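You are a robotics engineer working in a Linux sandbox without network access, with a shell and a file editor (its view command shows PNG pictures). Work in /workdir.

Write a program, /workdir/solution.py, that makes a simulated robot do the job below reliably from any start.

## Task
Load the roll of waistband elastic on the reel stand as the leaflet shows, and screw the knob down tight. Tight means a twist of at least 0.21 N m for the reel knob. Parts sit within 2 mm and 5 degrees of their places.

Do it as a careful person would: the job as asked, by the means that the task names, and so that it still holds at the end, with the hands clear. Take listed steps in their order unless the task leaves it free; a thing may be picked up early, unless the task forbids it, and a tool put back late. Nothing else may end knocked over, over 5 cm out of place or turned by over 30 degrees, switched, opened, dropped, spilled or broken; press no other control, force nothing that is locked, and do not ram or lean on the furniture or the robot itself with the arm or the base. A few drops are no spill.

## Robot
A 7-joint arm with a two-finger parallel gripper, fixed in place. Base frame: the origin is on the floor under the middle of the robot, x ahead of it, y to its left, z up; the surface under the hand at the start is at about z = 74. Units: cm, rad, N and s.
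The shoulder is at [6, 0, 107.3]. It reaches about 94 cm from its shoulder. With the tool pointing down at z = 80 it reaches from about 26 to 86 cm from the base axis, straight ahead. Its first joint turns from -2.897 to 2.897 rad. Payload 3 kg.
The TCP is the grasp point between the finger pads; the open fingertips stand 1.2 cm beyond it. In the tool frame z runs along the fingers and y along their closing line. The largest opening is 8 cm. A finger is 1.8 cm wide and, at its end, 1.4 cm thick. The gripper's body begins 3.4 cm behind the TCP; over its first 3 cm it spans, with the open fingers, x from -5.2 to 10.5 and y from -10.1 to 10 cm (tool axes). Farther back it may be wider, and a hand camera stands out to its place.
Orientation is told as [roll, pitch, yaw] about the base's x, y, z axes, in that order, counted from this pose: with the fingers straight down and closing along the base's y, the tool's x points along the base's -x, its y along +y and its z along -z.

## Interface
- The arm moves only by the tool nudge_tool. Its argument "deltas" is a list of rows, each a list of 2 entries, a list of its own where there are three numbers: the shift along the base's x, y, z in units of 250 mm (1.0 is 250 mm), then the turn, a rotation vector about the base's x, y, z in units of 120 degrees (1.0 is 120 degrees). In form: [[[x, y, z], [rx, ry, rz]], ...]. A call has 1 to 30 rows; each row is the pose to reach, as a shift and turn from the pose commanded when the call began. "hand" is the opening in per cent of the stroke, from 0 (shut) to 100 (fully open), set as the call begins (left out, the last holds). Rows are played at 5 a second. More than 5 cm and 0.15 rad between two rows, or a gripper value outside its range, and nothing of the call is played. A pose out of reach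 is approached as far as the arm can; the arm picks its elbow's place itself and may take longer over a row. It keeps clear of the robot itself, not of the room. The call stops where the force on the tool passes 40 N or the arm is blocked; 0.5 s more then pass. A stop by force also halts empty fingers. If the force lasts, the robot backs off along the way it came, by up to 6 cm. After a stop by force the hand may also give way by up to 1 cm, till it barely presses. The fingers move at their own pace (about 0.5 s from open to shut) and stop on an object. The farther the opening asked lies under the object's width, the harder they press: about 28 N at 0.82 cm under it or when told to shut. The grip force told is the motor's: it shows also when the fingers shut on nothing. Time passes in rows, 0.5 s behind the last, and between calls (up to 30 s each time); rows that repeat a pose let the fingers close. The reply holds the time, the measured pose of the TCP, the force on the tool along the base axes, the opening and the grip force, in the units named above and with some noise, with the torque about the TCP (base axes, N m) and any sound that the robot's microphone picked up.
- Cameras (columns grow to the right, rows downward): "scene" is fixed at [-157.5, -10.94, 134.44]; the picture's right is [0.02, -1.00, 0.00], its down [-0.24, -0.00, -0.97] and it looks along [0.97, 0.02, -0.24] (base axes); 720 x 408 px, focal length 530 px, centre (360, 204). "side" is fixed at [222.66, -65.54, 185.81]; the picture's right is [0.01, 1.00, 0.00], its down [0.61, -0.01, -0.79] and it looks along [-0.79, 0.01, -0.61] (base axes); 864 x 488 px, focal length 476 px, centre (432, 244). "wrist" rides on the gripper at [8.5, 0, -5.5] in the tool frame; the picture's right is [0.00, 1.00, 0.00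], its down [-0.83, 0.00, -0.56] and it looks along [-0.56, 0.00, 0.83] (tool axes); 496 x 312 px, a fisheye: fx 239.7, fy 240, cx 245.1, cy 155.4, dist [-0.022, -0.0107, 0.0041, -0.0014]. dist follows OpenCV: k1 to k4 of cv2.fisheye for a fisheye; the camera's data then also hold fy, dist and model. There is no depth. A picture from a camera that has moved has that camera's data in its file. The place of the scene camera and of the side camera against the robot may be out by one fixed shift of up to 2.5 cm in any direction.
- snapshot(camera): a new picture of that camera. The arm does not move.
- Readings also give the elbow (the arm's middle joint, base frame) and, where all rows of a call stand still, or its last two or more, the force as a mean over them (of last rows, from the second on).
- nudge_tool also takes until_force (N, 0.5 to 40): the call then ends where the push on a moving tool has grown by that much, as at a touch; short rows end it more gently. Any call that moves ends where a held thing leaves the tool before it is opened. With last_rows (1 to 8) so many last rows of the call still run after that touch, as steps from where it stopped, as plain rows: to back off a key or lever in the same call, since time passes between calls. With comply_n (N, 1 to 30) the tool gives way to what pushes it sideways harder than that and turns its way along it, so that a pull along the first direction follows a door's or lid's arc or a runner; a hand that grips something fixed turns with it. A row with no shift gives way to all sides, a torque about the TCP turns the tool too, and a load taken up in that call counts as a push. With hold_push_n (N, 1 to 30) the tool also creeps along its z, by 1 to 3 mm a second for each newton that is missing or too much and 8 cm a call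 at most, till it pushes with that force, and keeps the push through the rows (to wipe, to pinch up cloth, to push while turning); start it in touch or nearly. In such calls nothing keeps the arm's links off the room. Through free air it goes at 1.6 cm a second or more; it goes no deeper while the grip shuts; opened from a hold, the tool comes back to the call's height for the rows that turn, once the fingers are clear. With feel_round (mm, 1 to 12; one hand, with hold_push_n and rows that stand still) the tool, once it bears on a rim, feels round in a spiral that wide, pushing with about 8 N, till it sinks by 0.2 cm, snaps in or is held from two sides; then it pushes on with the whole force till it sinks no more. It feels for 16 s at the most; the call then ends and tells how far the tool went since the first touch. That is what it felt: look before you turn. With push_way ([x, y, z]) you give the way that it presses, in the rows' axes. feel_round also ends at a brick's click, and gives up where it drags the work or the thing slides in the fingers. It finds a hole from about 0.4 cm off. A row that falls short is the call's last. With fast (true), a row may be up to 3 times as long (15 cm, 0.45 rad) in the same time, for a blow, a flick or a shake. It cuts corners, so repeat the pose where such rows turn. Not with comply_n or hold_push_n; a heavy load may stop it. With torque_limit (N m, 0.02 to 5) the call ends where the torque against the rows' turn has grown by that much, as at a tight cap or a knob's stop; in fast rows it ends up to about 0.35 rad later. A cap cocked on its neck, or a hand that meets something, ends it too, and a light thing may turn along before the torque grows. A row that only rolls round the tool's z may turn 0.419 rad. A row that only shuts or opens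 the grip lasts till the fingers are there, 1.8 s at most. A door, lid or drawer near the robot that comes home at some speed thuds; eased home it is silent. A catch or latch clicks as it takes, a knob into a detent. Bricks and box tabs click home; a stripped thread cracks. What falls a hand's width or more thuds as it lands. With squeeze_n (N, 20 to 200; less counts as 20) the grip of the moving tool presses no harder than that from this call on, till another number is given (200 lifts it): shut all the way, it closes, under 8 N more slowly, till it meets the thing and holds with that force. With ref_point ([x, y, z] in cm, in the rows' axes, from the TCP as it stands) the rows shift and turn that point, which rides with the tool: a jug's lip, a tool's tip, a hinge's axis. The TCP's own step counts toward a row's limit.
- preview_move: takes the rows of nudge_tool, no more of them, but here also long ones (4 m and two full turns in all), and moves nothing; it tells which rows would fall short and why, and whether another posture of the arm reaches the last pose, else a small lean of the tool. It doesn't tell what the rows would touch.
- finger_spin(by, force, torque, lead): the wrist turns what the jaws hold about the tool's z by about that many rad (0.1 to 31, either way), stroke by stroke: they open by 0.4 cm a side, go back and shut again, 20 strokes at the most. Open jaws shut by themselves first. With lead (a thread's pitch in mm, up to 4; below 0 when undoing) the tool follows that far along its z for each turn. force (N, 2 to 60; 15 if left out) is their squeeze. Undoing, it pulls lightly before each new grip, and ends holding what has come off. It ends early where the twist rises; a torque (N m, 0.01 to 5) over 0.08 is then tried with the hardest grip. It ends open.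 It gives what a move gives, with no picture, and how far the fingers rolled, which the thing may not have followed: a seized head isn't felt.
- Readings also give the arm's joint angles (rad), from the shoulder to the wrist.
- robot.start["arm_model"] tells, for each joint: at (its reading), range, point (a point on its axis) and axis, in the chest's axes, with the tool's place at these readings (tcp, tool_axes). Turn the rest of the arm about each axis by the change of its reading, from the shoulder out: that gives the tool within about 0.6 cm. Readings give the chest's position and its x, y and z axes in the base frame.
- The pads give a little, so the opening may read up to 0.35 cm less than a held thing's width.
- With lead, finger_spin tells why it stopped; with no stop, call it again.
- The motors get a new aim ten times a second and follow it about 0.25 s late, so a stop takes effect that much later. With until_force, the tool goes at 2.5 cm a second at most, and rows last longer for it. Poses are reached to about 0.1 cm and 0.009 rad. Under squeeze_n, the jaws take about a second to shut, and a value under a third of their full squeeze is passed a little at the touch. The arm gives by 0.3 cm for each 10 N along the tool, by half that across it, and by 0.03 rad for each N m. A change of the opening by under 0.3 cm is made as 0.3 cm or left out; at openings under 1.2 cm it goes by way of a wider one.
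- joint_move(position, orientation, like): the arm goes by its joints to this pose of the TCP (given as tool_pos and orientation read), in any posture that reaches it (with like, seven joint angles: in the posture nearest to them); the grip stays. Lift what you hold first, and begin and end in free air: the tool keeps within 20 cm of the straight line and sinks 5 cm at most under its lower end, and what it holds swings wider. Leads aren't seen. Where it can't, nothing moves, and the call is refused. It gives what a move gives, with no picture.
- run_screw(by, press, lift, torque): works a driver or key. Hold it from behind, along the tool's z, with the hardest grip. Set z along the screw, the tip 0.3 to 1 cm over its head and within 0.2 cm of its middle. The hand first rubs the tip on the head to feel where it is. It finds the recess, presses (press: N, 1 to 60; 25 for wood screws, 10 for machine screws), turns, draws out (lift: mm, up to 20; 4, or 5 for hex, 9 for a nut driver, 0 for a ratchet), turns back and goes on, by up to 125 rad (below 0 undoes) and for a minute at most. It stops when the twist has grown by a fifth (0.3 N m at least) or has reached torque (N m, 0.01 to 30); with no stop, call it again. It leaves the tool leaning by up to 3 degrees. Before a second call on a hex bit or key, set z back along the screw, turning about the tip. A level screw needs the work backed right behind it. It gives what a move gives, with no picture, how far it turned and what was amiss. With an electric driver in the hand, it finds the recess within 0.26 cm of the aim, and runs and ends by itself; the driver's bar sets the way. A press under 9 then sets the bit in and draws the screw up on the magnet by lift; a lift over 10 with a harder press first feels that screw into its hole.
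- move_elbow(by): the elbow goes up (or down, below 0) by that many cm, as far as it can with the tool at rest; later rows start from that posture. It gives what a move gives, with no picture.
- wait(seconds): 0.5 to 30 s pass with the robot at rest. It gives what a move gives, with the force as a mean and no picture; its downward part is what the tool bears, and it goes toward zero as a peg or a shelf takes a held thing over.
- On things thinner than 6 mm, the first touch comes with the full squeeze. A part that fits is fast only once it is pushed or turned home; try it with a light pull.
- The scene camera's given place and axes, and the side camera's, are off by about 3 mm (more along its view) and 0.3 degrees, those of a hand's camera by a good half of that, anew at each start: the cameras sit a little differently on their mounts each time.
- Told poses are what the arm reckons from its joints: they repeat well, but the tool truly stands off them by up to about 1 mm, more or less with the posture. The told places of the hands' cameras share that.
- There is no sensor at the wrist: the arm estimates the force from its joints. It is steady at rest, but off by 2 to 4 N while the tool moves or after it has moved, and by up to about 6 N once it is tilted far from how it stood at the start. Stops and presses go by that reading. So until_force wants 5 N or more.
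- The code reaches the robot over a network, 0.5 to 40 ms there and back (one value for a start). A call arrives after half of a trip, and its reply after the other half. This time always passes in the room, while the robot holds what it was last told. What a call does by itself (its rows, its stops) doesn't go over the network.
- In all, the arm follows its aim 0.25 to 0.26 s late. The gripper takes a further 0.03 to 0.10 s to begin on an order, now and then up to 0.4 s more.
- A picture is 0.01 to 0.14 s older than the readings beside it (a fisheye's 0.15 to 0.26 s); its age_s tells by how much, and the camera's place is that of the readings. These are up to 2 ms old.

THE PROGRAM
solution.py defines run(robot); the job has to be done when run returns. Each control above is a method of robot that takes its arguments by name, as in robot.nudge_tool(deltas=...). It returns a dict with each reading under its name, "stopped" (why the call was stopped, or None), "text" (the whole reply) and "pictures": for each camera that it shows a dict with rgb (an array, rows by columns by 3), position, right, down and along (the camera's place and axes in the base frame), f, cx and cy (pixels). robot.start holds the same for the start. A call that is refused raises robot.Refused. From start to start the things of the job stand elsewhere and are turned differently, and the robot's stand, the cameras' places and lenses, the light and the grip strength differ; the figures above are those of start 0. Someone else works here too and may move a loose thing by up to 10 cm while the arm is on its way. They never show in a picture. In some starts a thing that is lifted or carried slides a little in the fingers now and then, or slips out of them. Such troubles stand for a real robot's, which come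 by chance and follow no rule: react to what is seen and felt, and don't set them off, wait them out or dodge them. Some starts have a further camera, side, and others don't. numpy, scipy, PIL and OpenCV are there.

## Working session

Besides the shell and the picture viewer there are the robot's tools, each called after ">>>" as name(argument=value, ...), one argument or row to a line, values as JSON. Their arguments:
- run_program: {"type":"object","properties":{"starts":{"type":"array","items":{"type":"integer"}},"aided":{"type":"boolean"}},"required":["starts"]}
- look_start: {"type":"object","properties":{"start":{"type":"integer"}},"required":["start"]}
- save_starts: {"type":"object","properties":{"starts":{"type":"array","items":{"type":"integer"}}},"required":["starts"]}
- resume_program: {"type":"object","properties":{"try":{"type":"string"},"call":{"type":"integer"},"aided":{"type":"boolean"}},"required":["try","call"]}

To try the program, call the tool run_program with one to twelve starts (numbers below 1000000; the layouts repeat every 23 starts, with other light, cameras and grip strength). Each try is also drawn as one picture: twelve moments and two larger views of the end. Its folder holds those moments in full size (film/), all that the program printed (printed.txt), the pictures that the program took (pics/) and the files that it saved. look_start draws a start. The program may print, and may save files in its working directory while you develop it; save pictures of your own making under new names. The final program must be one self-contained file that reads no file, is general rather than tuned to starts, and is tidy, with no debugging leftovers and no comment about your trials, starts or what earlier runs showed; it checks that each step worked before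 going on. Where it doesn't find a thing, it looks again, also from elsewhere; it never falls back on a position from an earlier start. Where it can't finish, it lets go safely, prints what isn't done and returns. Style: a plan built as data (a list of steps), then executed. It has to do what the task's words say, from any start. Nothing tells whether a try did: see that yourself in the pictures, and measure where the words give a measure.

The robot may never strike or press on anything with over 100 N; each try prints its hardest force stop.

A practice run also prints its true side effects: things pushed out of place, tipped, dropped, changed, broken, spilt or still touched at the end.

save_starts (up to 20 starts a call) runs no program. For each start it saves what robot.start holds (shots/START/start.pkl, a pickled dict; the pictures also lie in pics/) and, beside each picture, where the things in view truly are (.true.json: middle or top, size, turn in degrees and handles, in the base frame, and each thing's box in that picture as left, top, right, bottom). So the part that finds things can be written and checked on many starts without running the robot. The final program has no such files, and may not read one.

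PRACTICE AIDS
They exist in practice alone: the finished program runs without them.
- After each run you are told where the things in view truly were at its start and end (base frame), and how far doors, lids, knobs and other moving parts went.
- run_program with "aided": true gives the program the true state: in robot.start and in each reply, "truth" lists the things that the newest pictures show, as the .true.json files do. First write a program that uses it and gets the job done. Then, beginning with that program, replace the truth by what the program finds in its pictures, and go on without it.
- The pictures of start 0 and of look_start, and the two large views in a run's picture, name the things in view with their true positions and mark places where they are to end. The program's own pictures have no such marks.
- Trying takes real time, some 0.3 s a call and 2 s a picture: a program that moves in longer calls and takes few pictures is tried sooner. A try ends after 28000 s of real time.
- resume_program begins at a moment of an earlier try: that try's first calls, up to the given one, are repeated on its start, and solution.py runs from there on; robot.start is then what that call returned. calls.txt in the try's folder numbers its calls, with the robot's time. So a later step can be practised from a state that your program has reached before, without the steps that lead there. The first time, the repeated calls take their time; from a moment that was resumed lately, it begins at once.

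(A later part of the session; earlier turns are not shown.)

>>> run_program(
  starts=[3012,3013,3014,3015,3016,3017,3018,3019,3020,3021,3022,3023],
)

```text
start 3012: the program ran to its end; ended at 392 s after 157 calls; force stops 0; side effects: none; picture: runs/054_start3012/film.png
truly, at the start (base frame, cm): reel stand middle [62.6, -20.5, 78.4], turned -87.0 degrees; lower flange middle [52.0, 6.8, 76.1], turned -124.0 degrees; reel core middle [56.1, -33.7, 76.0], turned 35.0 degrees; elastic roll middle [66.8, -45.9, 76.0], turned -81.0 degrees; upper flange middle [70.5, 0.5, 75.8], turned -90.0 degrees; reel knob middle [53.3, -43.3, 75.8], turned -98.0 degrees; flange board middle [62.5, 0.5, 74.4], turned -90.0 degrees
truly, at the end (base frame, cm): reel stand middle [67.2, -18.3, 78.4], turned -88.0 degrees; lower flange middle [67.1, -18.3, 78.3], turned -150.0 degrees; reel core middle [67.1, -18.3, 78.5], turned 52.0 degrees; elastic roll middle [67.1, -18.4, 78.5], turned -62.0 degrees; upper flange middle [67.1, -18.3, 80.8], turned -108.0 degrees; reel knob middle [67.2, -18.3, 82.9], turned -115.0 degrees; flange board middle [62.5, 0.5, 74.4], turned -90.0 degrees; leaflet middle [89.5, -19.5, 87.3], turned -90.0 degrees; elastic board middle [61.4, -40.0, 74.4], turned -98.0 degrees
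Done: bring the hand forward.
Done: find the parts.
Done: check the hand camera.
Done: measure the stand.
Done: put the lower flange on the spindle.
Done: put the core over its hub.
Done: put the roll over the core.
Done: centre the roll.
Trying again: the upper flange is not in the jaws.
Done: put the upper flange on.
The knob takes a twist of 0.47 N m.
Done: screw the knob down tight.
Done: take the hand clear and check the reel.

start 3013: the program ran to its end; ended at 385 s after 166 calls; force stops 0; side effects: none; picture: runs/054_start3013/film.png
truly, at the start (base frame, cm): reel stand middle [23.8, 65.2, 78.4], turned -11.0 degrees; lower flange middle [-2.0, 56.4, 76.1], turned -128.0 degrees; reel core middle [38.5, 61.3, 76.0], turned 166.0 degrees; elastic roll middle [40.8, 73.5, 76.0], turned -87.0 degrees; upper flange middle [4.5, 75.5, 75.8], turned 0.0 degrees; reel knob middle [47.0, 63.2, 75.8], turned -144.0 degrees
truly, at the end (base frame, cm): reel stand middle [23.8, 65.2, 78.4], turned -11.0 degrees; lower flange middle [23.8, 65.2, 78.3], turned -152.0 degrees; reel core middle [23.8, 65.2, 78.5], turned 178.0 degrees; elastic roll middle [23.8, 65.1, 78.5], turned -77.0 degrees; upper flange middle [23.8, 65.2, 80.8], turned -17.0 degrees; reel knob middle [23.8, 65.2, 82.9], turned -165.0 degrees; flange board middle [4.5, 67.5, 74.4], turned 0.0 degrees; elastic board middle [44.8, 67.7, 74.4], turned 5.0 degrees
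Done: bring the hand forward.
Done: find the parts.
Done: check the hand camera.
Done: measure the stand.
Done: put the lower flange on the spindle.
Done: put the core over its hub.
Done: put the roll over the core.
Done: centre the roll.
Done: put the upper flange on.
The knob takes a twist of 0.40 N m.
Done: screw the knob down tight.
Done: take the hand clear and check the reel.

start 3014: the program ran to its end; ended at 129 s after 76 calls; force stops 0; side effects: none; picture: runs/054_start3014/film.png
truly, at the start (base frame, cm): reel stand middle [24.4, 69.8, 78.4], turned 0.0 degrees; lower flange middle [-2.5, 60.8, 76.1], turned 42.0 degrees; reel core middle [39.3, 67.0, 76.0], turned 121.0 degrees; elastic roll middle [41.2, 80.5, 76.0], turned 25.0 degrees; upper flange middle [4.5, 80.5, 75.8], turned 0.0 degrees; reel knob middle [47.6, 65.9, 75.8], turned -177.0 degrees
truly, at the end (base frame, cm): reel stand middle [24.4, 69.8, 78.4], turned 0.0 degrees; lower flange middle [24.4, 69.8, 78.3], turned 19.0 degrees; reel core middle [34.1, 66.5, 76.5], turned 105.0 degrees; elastic roll middle [41.2, 80.5, 76.0], turned 25.0 degrees; upper flange middle [4.5, 80.5, 75.8], turned 0.0 degrees; reel knob middle [47.6, 65.9, 75.8], turned -177.0 degrees; flange board middle [4.5, 72.5, 74.4], turned 0.0 degrees
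Done: bring the hand forward.
Done: find the parts.
Done: check the hand camera.
Done: measure the stand.
Done: put the lower flange on the spindle.
Trying again: the reel core is not in the jaws.
Trying again: the reel core is not in the jaws.
Stopped: the reel core was not found. Not done: put the core over its hub; put the roll over the core; centre the roll; put the upper flange on; screw the knob down tight; take the hand clear and check the reel.

start 3015: the program ran to its end; ended at 396 s after 178 calls; force stops 0; side effects: none; picture: runs/054_start3015/film.png
truly, at the start (base frame, cm): reel stand middle [63.9, -25.1, 78.4], turned -94.0 degrees; lower flange middle [59.5, -4.5, 76.1], turned -90.0 degrees; reel core middle [58.5, -41.0, 76.0], turned -90.0 degrees; elastic roll middle [73.0, -54.1, 75.9], turned 166.0 degrees; upper flange middle [75.5, -4.5, 75.8], turned -90.0 degrees; reel knob middle [60.4, -48.5, 75.8], turned 8.0 degrees
truly, at the end (base frame, cm): reel stand middle [63.9, -25.1, 78.4], turned -94.0 degrees; lower flange middle [63.9, -25.1, 78.3], turned -109.0 degrees; reel core middle [63.9, -25.2, 78.5], turned -79.0 degrees; elastic roll middle [63.9, -25.2, 78.5], turned 174.0 degrees; upper flange middle [63.9, -25.1, 80.8], turned -110.0 degrees; reel knob middle [63.9, -25.1, 82.9], turned -21.0 degrees; flange board middle [67.5, -4.5, 74.4], turned -90.0 degrees; elastic board middle [66.0, -44.5, 74.4], turned -90.0 degrees; leaflet middle [94.5, -24.5, 87.3], turned -90.0 degrees
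Done: bring the hand forward.
Done: find the parts.
Done: check the hand camera.
Done: measure the stand.
Done: put the lower flange on the spindle.
Done: put the core over its hub.
Done: put the roll over the core.
Done: centre the roll.
Done: put the upper flange on.
Trying again: the reel knob is no longer where it was.
The knob takes a twist of 0.37 N m.
Done: screw the knob down tight.
Done: take the hand clear and check the reel.

start 3016: the program ran to its end; ended at 384 s after 170 calls; force stops 0; side effects: none; picture: runs/054_start3016/film.png
truly, at the start (base frame, cm): reel stand middle [58.6, -23.5, 78.4], turned -97.0 degrees; lower flange middle [52.5, 3.9, 76.1], turned -94.0 degrees; reel core middle [54.8, -38.4, 76.0], turned 67.0 degrees; elastic roll middle [66.1, -51.3, 76.0], turned -72.0 degrees; upper flange middle [70.5, -4.5, 75.8], turned -90.0 degrees; reel knob middle [53.0, -46.9, 75.8], turned -93.0 degrees; flange board middle [62.5, -4.5, 74.4], turned -90.0 degrees
truly, at the end (base frame, cm): reel stand middle [58.6, -23.6, 78.4], turned -97.0 degrees; lower flange middle [58.7, -23.6, 78.3], turned -127.0 degrees; reel core middle [58.7, -23.6, 78.5], turned 82.0 degrees; elastic roll middle [58.7, -23.6, 78.5], turned -57.0 degrees; upper flange middle [58.6, -23.5, 80.8], turned -111.0 degrees; reel knob middle [58.6, -23.6, 82.9], turned -124.0 degrees; flange board middle [62.5, -4.5, 74.4], turned -90.0 degrees; elastic board middle [60.5, -44.1, 74.4], turned -93.0 degrees; leaflet middle [87.7, -36.6, 87.3], turned -88.0 degrees
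Done: bring the hand forward.
Done: find the parts.
Done: check the hand camera.
Done: measure the stand.
Done: put the lower flange on the spindle.
Done: put the core over its hub.
Done: put the roll over the core.
Done: centre the roll.
Done: put the upper flange on.
The knob takes a twist of 0.34 N m.
Done: screw the knob down tight.
Done: take the hand clear and check the reel.

start 3017: the program ran to its end; ended at 384 s after 149 calls; force stops 0; side effects: none; picture: runs/054_start3017/film.png
truly, at the start (base frame, cm): reel stand middle [63.4, -32.1, 78.4], turned -89.0 degrees; lower flange middle [50.9, -10.4, 76.1], turned -97.0 degrees; reel core middle [53.4, -47.8, 76.0], turned -92.0 degrees; elastic roll middle [70.1, -60.3, 76.0], turned -30.0 degrees; upper flange middle [69.4, -6.6, 75.8], turned -88.0 degrees; reel knob middle [53.6, -57.6, 75.8], turned -89.0 degrees
truly, at the end (base frame, cm): reel stand middle [63.4, -32.1, 78.4], turned -89.0 degrees; lower flange middle [63.3, -32.1, 78.3], turned -113.0 degrees; reel core middle [63.4, -32.2, 78.5], turned -75.0 degrees; elastic roll middle [63.4, -32.2, 78.5], turned -17.0 degrees; upper flange middle [63.3, -32.2, 80.8], turned -112.0 degrees; reel knob middle [63.4, -32.1, 82.9], turned -110.0 degrees; flange board middle [61.6, -14.2, 74.4], turned -88.0 degrees; elastic board middle [61.0, -53.0, 74.4], turned -89.0 degrees; leaflet middle [89.5, -34.5, 87.3], turned -90.0 degrees
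Done: bring the hand forward.
Done: find the parts.
Done: check the hand camera.
Done: measure the stand.
Done: put the lower flange on the spindle.
Done: put the core over its hub.
Done: put the roll over the core.
Done: centre the roll.
Done: put the upper flange on.
The knob takes a twist of 0.44 N m.
Done: screw the knob down tight.
Done: take the hand clear and check the reel.

start 3018: the program ran to its end; ended at 420 s after 172 calls; force stops 0; side effects: none; picture: runs/054_start3018/film.png
truly, at the start (base frame, cm): reel stand middle [63.7, -24.6, 78.4], turned -84.0 degrees; lower flange middle [50.4, -2.8, 76.1], turned -72.0 degrees; reel core middle [53.5, -41.0, 76.0], turned -90.0 degrees; elastic roll middle [69.5, -46.6, 76.0], turned -68.0 degrees; upper flange middle [70.5, -4.5, 75.8], turned -90.0 degrees; reel knob middle [53.5, -49.0, 75.8], turned -90.0 degrees; flange board middle [62.5, -4.5, 74.4], turned -90.0 degrees
truly, at the end (base frame, cm): reel stand middle [63.4, -24.5, 78.4], turned -86.0 degrees; lower flange middle [63.4, -24.5, 78.3], turned -97.0 degrees; reel core middle [63.4, -24.5, 78.5], turned -75.0 degrees; elastic roll middle [63.4, -24.5, 78.5], turned -59.0 degrees; upper flange middle [63.4, -24.4, 80.8], turned -106.0 degrees; reel knob middle [63.4, -24.5, 82.9], turned -113.0 degrees; flange board middle [62.5, -4.5, 74.4], turned -90.0 degrees; elastic board middle [61.0, -44.5, 74.4], turned -90.0 degrees; leaflet middle [89.5, -24.5, 87.3], turned -90.0 degrees
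Done: bring the hand forward.
Done: find the parts.
Done: check the hand camera.
Done: measure the stand.
Done: put the lower flange on the spindle.
Done: put the core over its hub.
Done: put the roll over the core.
Done: centre the roll.
Done: put the upper flange on.
The knob takes a twist of 0.40 N m.
Done: screw the knob down tight.
Done: take the hand clear and check the reel.

start 3019: the program ran to its end; ended at 412 s after 175 calls; force stops 0; side effects: none; picture: runs/054_start3019/film.png
truly, at the start (base frame, cm): reel stand middle [30.0, 67.7, 78.4], turned -11.0 degrees; lower flange middle [9.5, 59.5, 76.1], turned 0.0 degrees; reel core middle [46.0, 59.7, 76.0], turned -49.0 degrees; elastic roll middle [57.0, 71.6, 76.0], turned 168.0 degrees; upper flange middle [9.5, 75.5, 75.8], turned 0.0 degrees; reel knob middle [54.0, 58.5, 75.8], turned 0.0 degrees; flange board middle [9.5, 67.5, 74.4], turned 0.0 degrees
truly, at the end (base frame, cm): reel stand middle [30.0, 67.6, 78.4], turned -12.0 degrees; lower flange middle [30.0, 67.5, 78.3], turned -16.0 degrees; reel core middle [30.0, 67.6, 78.5], turned -37.0 degrees; elastic roll middle [30.0, 67.5, 78.5], turned -177.0 degrees; upper flange middle [30.0, 67.6, 80.8], turned -18.0 degrees; reel knob middle [30.0, 67.6, 82.9], turned -19.0 degrees; flange board middle [9.5, 67.5, 74.4], turned 0.0 degrees; elastic board middle [49.5, 66.0, 74.4], turned 0.0 degrees
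Done: bring the hand forward.
Done: find the parts.
Done: check the hand camera.
Done: measure the stand.
Done: put the lower flange on the spindle.
Done: put the core over its hub.
Done: put the roll over the core.
Done: centre the roll.
Done: put the upper flange on.
The knob takes a twist of 0.39 N m.
Done: screw the knob down tight.
Done: take the hand clear and check the reel.

start 3020: the program ran to its end; ended at 403 s after 173 calls; force stops 0; side effects: none; picture: runs/054_start3020/film.png
truly, at the start (base frame, cm): reel stand middle [27.8, 64.9, 78.4], turned 1.0 degrees; lower flange middle [9.1, 56.7, 76.1], turned 172.0 degrees; reel core middle [43.5, 60.6, 76.0], turned -71.0 degrees; elastic roll middle [57.2, 71.9, 76.0], turned 171.0 degrees; upper flange middle [9.5, 75.5, 75.8], turned 0.0 degrees; reel knob middle [51.8, 60.9, 75.8], turned 63.0 degrees; flange board middle [9.5, 67.5, 74.4], turned 0.0 degrees
truly, at the end (base frame, cm): reel stand middle [27.8, 64.9, 78.4], turned 1.0 degrees; lower flange middle [27.7, 64.9, 78.3], turned 157.0 degrees; reel core middle [27.7, 64.8, 78.5], turned -56.0 degrees; elastic roll middle [27.7, 64.8, 78.5], turned -173.0 degrees; upper flange middle [27.7, 64.9, 80.8], turned -17.0 degrees; reel knob middle [27.8, 64.9, 82.9], turned 34.0 degrees; flange board middle [9.5, 67.5, 74.4], turned 0.0 degrees; elastic board middle [49.8, 66.5, 74.4], turned -4.0 degrees
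Done: bring the hand forward.
Done: find the parts.
Done: check the hand camera.
Done: measure the stand.
Done: put the lower flange on the spindle.
Trying again: the reel core is no longer where it was.
Done: put the core over its hub.
Done: put the roll over the core.
Done: centre the roll.
Done: put the upper flange on.
The knob takes a twist of 0.37 N m.
Done: screw the knob down tight.
Done: take the hand clear and check the reel.

start 3021: the program ran to its end; ended at 420 s after 211 calls; force stops 1, the hardest at 40 N; side effects: none; picture: runs/054_start3021/film.png
truly, at the start (base frame, cm): reel stand middle [62.8, -34.9, 78.4], turned -82.0 degrees; lower flange middle [54.5, -14.5, 76.1], turned -90.0 degrees; reel core middle [53.3, -51.4, 76.0], turned -92.0 degrees; elastic roll middle [64.0, -62.5, 76.0], turned -162.0 degrees; upper flange middle [70.5, -14.5, 75.8], turned -90.0 degrees; reel knob middle [53.0, -59.4, 75.8], turned -92.0 degrees; flange board middle [62.5, -14.5, 74.4], turned -90.0 degrees
truly, at the end (base frame, cm): reel stand middle [62.8, -34.9, 78.4], turned -82.0 degrees; lower flange middle [62.8, -34.9, 78.3], turned -119.0 degrees; reel core middle [62.8, -34.9, 78.5], turned -90.0 degrees; elastic roll middle [62.7, -34.9, 78.5], turned -155.0 degrees; upper flange middle [62.7, -34.9, 80.8], turned -106.0 degrees; reel knob middle [62.8, -34.9, 82.9], turned -120.0 degrees; flange board middle [62.5, -14.5, 74.4], turned -90.0 degrees; elastic board middle [60.7, -55.2, 74.4], turned -92.0 degrees; leaflet middle [89.5, -34.5, 87.3], turned -90.0 degrees
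Done: bring the hand forward.
Done: find the parts.
Done: check the hand camera.
Done: measure the stand.
Done: put the lower flange on the spindle.
Done: put the core over its hub.
Done: put the roll over the core.
Done: centre the roll.
Done: put the upper flange on.
The knob takes a twist of 0.39 N m.
Done: screw the knob down tight.
Done: take the hand clear and check the reel.

start 3022: the program ran to its end; ended at 476 s after 228 calls; force stops 0; side effects: none; picture: runs/054_start3022/film.png
truly, at the start (base frame, cm): reel stand middle [24.0, 61.3, 78.4], turned -168.0 degrees; lower flange middle [-2.2, 56.2, 76.1], turned 68.0 degrees; reel core middle [40.8, 60.4, 76.0], turned -4.0 degrees; elastic roll middle [53.1, 73.3, 76.0], turned -6.0 degrees; upper flange middle [4.5, 75.5, 75.8], turned 0.0 degrees; reel knob middle [40.7, 68.2, 75.8], turned -10.0 degrees
truly, at the end (base frame, cm): reel stand middle [24.0, 61.3, 78.4], turned -168.0 degrees; lower flange middle [24.0, 61.2, 78.3], turned 47.0 degrees; reel core middle [24.0, 61.2, 78.5], turned 9.0 degrees; elastic roll middle [23.9, 61.2, 78.5], turned 10.0 degrees; upper flange middle [24.0, 61.3, 80.8], turned -24.0 degrees; reel knob middle [24.0, 61.3, 82.9], turned -44.0 degrees; flange board middle [4.5, 67.5, 74.4], turned 0.0 degrees; elastic board middle [44.8, 67.7, 74.4], turned -4.0 degrees
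Done: bring the hand forward.
Done: find the parts.
Done: check the hand camera.
Done: measure the stand.
Done: put the lower flange on the spindle.
Done: put the core over its hub.
Done: put the roll over the core.
Done: centre the roll.
Done: put the upper flange on.
The knob takes a twist of 0.37 N m.
Done: screw the knob down tight.
Done: take the hand clear and check the reel.

start 3023: the program ran to its end; ended at 375 s after 155 calls; force stops 0; side effects: none; picture: runs/054_start3023/film.png
truly, at the start (base frame, cm): reel stand middle [23.4, 74.8, 78.4], turned -10.0 degrees; lower flange middle [2.5, 61.8, 76.1], turned 145.0 degrees; reel core middle [38.6, 63.4, 76.0], turned 165.0 degrees; elastic roll middle [50.6, 74.5, 76.0], turned -27.0 degrees; upper flange middle [3.5, 80.5, 75.8], turned 1.0 degrees; reel knob middle [49.0, 63.5, 75.8], turned 0.0 degrees
truly, at the end (base frame, cm): reel stand middle [23.4, 74.8, 78.4], turned -10.0 degrees; lower flange middle [23.4, 74.8, 78.3], turned 122.0 degrees; reel core middle [23.4, 74.8, 78.5], turned 177.0 degrees; elastic roll middle [23.4, 74.8, 78.5], turned -9.0 degrees; upper flange middle [23.4, 74.8, 80.8], turned -15.0 degrees; reel knob middle [23.4, 74.8, 82.9], turned -10.0 degrees; flange board middle [3.6, 72.5, 74.4], turned 1.0 degrees; elastic board middle [44.5, 71.0, 74.4], turned 0.0 degrees
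Done: bring the hand forward.
Done: find the parts.
Done: check the hand camera.
Done: measure the stand.
Done: put the lower flange on the spindle.
Done: put the core over its hub.
Done: put the roll over the core.
Done: centre the roll.
Done: put the upper flange on.
The knob takes a twist of 0.40 N m.
Done: screw the knob down tight.
Done: take the hand clear and check the reel.
```

View /workdir/runs/054_start3014/film.png

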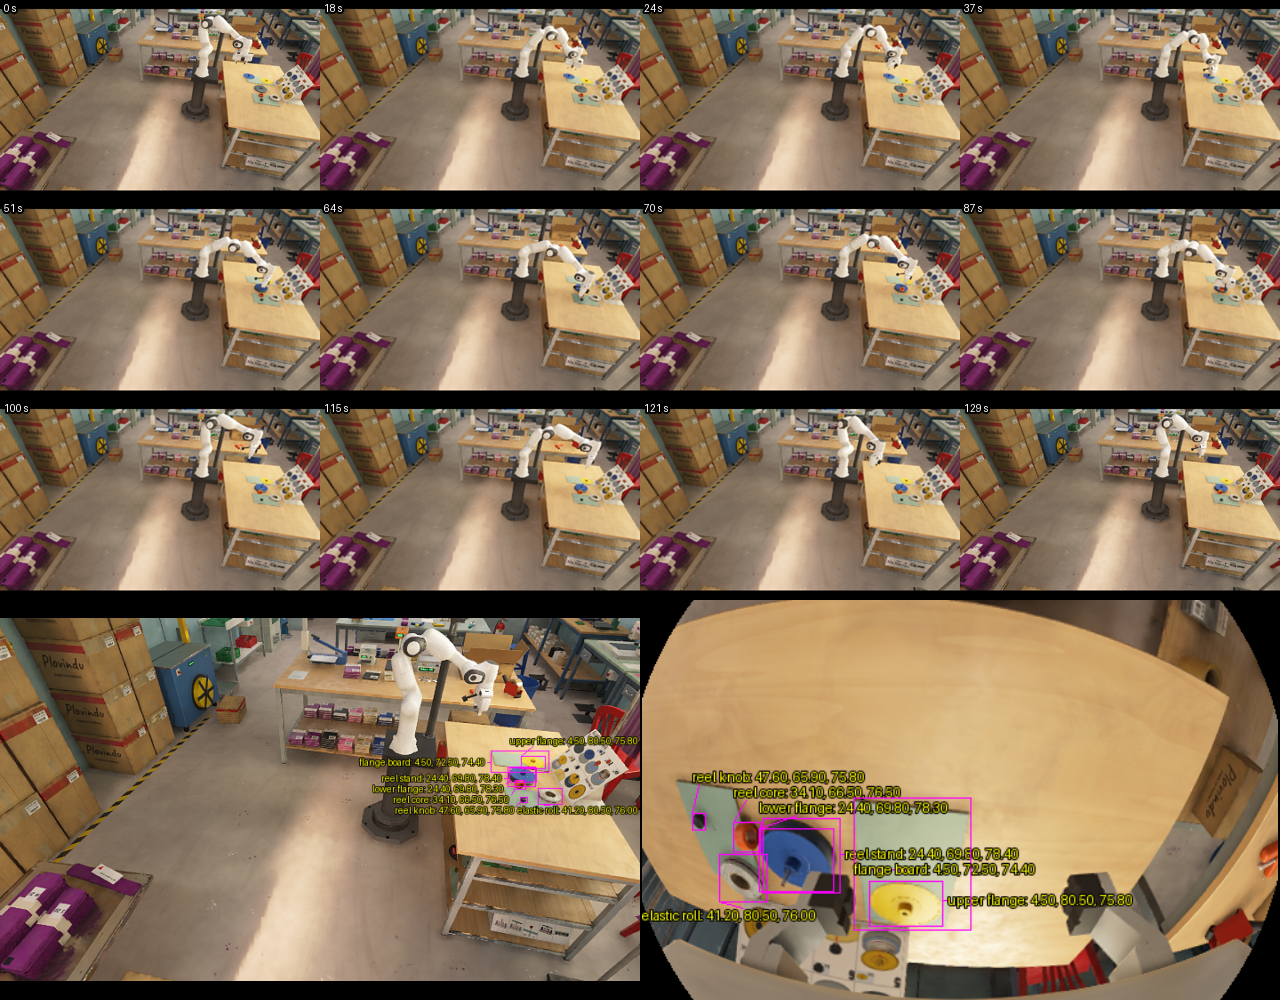

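```bash
cd /workdir; ls runs/054_start3014/pics | tr '\n' ' '; sed -n 30,80p runs/054_start3014/calls.txt | tr '\n' ';'; echo; cat runs/054_start3021/calls.txt | tr '\n' ';' | cut -c1-3300; ls runs/054_start3021/pics | grep png | tr '\n' ' '
```

```text
000_scene.json 000_scene.png 000_side.json 000_side.png 000_wrist.json 000_wrist.png 004_wrist.json 004_wrist.png 007_wrist.json 007_wrist.png 009_wrist.json 009_wrist.png 012_wrist.json 012_wrist.png 015_wrist.json 015_wrist.png 017_wrist.json 017_wrist.png 020_wrist.json 020_wrist.png 022_wrist.json 022_wrist.png 025_wrist.json 025_wrist.png 029_wrist.json 029_wrist.png 031_wrist.json 031_wrist.png 034_wrist.json 034_wrist.png 038_wrist.json 038_wrist.png 041_wrist.json 041_wrist.png 043_wrist.json 043_wrist.png 046_wrist.json 046_wrist.png 053_wrist.json 053_wrist.png 055_wrist.json 055_wrist.png 058_wrist.json 058_wrist.png 060_wrist.json 060_wrist.png 068_wrist.json 068_wrist.png 070_wrist.json 070_wrist.png 072_wrist.json 072_wrist.png 075_wrist.json 075_wrist.png 078_wrist.json 078_wrist.png 080_wrist.json 080_wrist.png 083_wrist.json 083_wrist.png 085_wrist.json 085_wrist.png 088_wrist.json 088_wrist.png 090_wrist.json 090_wrist.png 30 54.9 s nudge_tool;31 55.0 s snapshot;32 57.1 s nudge_tool;33 57.2 s snapshot;34 60.7 s nudge_tool;35 60.7 s snapshot;36 64.3 s nudge_tool;37 64.3 s snapshot;38 65.9 s nudge_tool;39 68.8 s nudge_tool;40 69.7 s nudge_tool;41 70.6 s nudge_tool;42 71.7 s nudge_tool;43 71.7 s snapshot;44 73.5 s nudge_tool;45 73.6 s snapshot;46 82.0 s nudge_tool;47 82.0 s snapshot;48 85.5 s nudge_tool;49 85.5 s snapshot;50 87.1 s nudge_tool;51 88.5 s nudge_tool;52 89.5 s nudge_tool;53 90.4 s nudge_tool;54 95.3 s nudge_tool;55 95.3 s snapshot;56 97.3 s nudge_tool;57 97.3 s snapshot;58 100.3 s nudge_tool;59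 100.3 s snapshot;60 103.5 s nudge_tool;61 103.5 s snapshot;62 108.1 s nudge_tool;63 108.1 s snapshot;64 111.6 s nudge_tool;65 111.6 s snapshot;66 114.7 s nudge_tool;67 114.8 s snapshot;68 117.6 s nudge_tool;69 117.6 s snapshot;70 121.1 s nudge_tool;71 121.1 s snapshot;72 124.9 s nudge_tool;73 124.9 s snapshot;74 126.3 s nudge_tool;75 127.4 s nudge_tool;76 128.5 s nudge_tool;
1 0.1 s preview_move;2 1.6 s nudge_tool;3 2.7 s nudge_tool;4 2.7 s snapshot;5 9.8 s nudge_tool;6 9.8 s snapshot;7 11.8 s nudge_tool;8 11.8 s snapshot;9 15.3 s nudge_tool;10 15.4 s snapshot;11 21.1 s nudge_tool;12 21.1 s snapshot;13 25.1 s nudge_tool;14 25.1 s snapshot;15 27.9 s nudge_tool;16 27.9 s snapshot;17 29.6 s nudge_tool;18 29.6 s snapshot;19 33.0 s nudge_tool;20 33.0 s snapshot;21 34.7 s nudge_tool;22 39.4 s nudge_tool;23 39.4 s snapshot;24 40.7 s nudge_tool;25 40.7 s snapshot;26 46.5 s nudge_tool;27 46.5 s snapshot;28 47.7 s nudge_tool;29 49.6 s nudge_tool;30 50.7 s nudge_tool;31 50.7 s snapshot;32 53.1 s nudge_tool;33 53.1 s snapshot;34 56.5 s nudge_tool;35 56.5 s snapshot;36 59.9 s nudge_tool;37 59.9 s snapshot;38 61.5 s nudge_tool;39 65.6 s nudge_tool;40 65.6 s snapshot;41 67.2 s nudge_tool;42 67.2 s snapshot;43 70.5 s nudge_tool;44 70.5 s snapshot;45 71.5 s nudge_tool;46 73.2 s nudge_tool;47 74.3 s nudge_tool;48 74.3 s snapshot;49 79.3 s nudge_tool;50 79.3 s snapshot;51 89.1 s nudge_tool;52 89.1 s snapshot;53 92.6 s nudge_tool;54 92.6 s snapshot;55 94.1 s nudge_tool;56 99.0 s nudge_tool;57 99.0 s snapshot;58 100.7 s nudge_tool;59 100.7 s snapshot;60 102.5 s nudge_tool;61 102.5 s snapshot;62 103.8 s nudge_tool;63 105.3 s nudge_tool;64 106.8 s nudge_tool;65 106.8 s snapshot;66 111.2 s nudge_tool;67 111.3 s snapshot;68 113.9 s nudge_tool;69 113.9 s snapshot;70 115.5 s nudge_tool;71 115.5 s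 snapshot;72 119.0 s nudge_tool;73 119.0 s snapshot;74 120.5 s nudge_tool;75 125.0 s nudge_tool;76 125.0 s snapshot;77 126.3 s nudge_tool;78 126.3 s snapshot;79 127.5 s nudge_tool;80 127.5 s snapshot;81 131.1 s nudge_tool;82 131.2 s snapshot;83 132.2 s nudge_tool;84 133.7 s nudge_tool;85 134.8 s nudge_tool;86 134.8 s snapshot;87 137.8 s nudge_tool;88 137.8 s snapshot;89 141.0 s nudge_tool;90 141.0 s snapshot;91 144.4 s nudge_tool;92 144.4 s snapshot;93 146.0 s nudge_tool;94 151.1 s nudge_tool;95 151.1 s snapshot;96 152.4 s nudge_tool;97 152.4 s snapshot;98 155.7 s nudge_tool;99 158.5 s nudge_tool;100 175.4 s finger_spin;101 176.1 s nudge_tool;102 176.1 s snapshot;103 177.2 s nudge_tool;104 238.4 s finger_spin;105 239.1 s nudge_tool;106 239.1 s snapshot;107 240.2 s nudge_tool;108 314.9 s finger_spin;109 315.6 s nudge_tool;110 315.6 s snapshot;111 317.3 s nudge_tool;112 318.2 s nudge_tool;113 319.1 s nudge_tool;114 320.0 s nudge_tool;115 320.9 s nudge_tool;116 321.8 s nudge_tool;117 322.7 s nudge_tool;118 323.6 s nudge_tool;119 324.5 s nudge_tool;120 325.4 s nudge_tool;121 326.3 s nudge_tool;122 327.2 s nudge_tool;123 328.1 s nudge_tool;124 329.4 s nudge_tool;125 330.3 s nudge_tool;126 331.2 s nudge_tool;127 332.1 s nudge_tool;128 333.0 s nudge_tool;129 333.9 s nudge_tool;130 334.8 s nudge_tool;131 335.7 s nudge_tool;132 336.6 s nudge_tool;133 337.6 s nudge_tool;134 338.4 s nudge_tool;135 339.4 s nudge_tool;136 340.3 s nudge_tool;137 341.2 s nudge_tool;138 342.1 s nudge_tool;139 343.0 s nudge_tool;140 343.9 s nudge_tool;141 344.8 s nudge_tool;142 345.7 s nudge_tool;143 346.6 s nudge_tool;144 347.5 s nudge_tool;145 348.4 s nudge_tool;146 349.3 s nudge_tool;147 350.2 s nudge_tool;148 351.1 s nudge_tool;149 352.0 s nudge_tool;150 352.9 s nudge_tool;151 353.8 s nudge_tool;152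 354.7 s nudge_tool;153 355.6 s nudge_tool;154 356.5 s nudge_tool;155 357.4 s 
000_scene.png 000_side.png 000_wrist.png 004_wrist.png 007_wrist.png 009_wrist.png 012_wrist.png 015_wrist.png 017_wrist.png 020_wrist.png 022_wrist.png 025_wrist.png 029_wrist.png 031_wrist.png 034_wrist.png 038_wrist.png 041_wrist.png 043_wrist.png 046_wrist.png 050_wrist.png 052_wrist.png 054_wrist.png 059_wrist.png 062_wrist.png 065_wrist.png 067_wrist.png 071_wrist.png 073_wrist.png 075_wrist.png 080_wrist.png 083_wrist.png 085_wrist.png 087_wrist.png 090_wrist.png 093_wrist.png 096_wrist.png 098_wrist.png 100_wrist.png 105_wrist.png 107_wrist.png 110_wrist.png 112_wrist.png 116_wrist.png 118_wrist.png 124_wrist.png 129_wrist.png 134_wrist.png 191_wrist.png 196_wrist.png 235_wrist.png 238_wrist.png 
```

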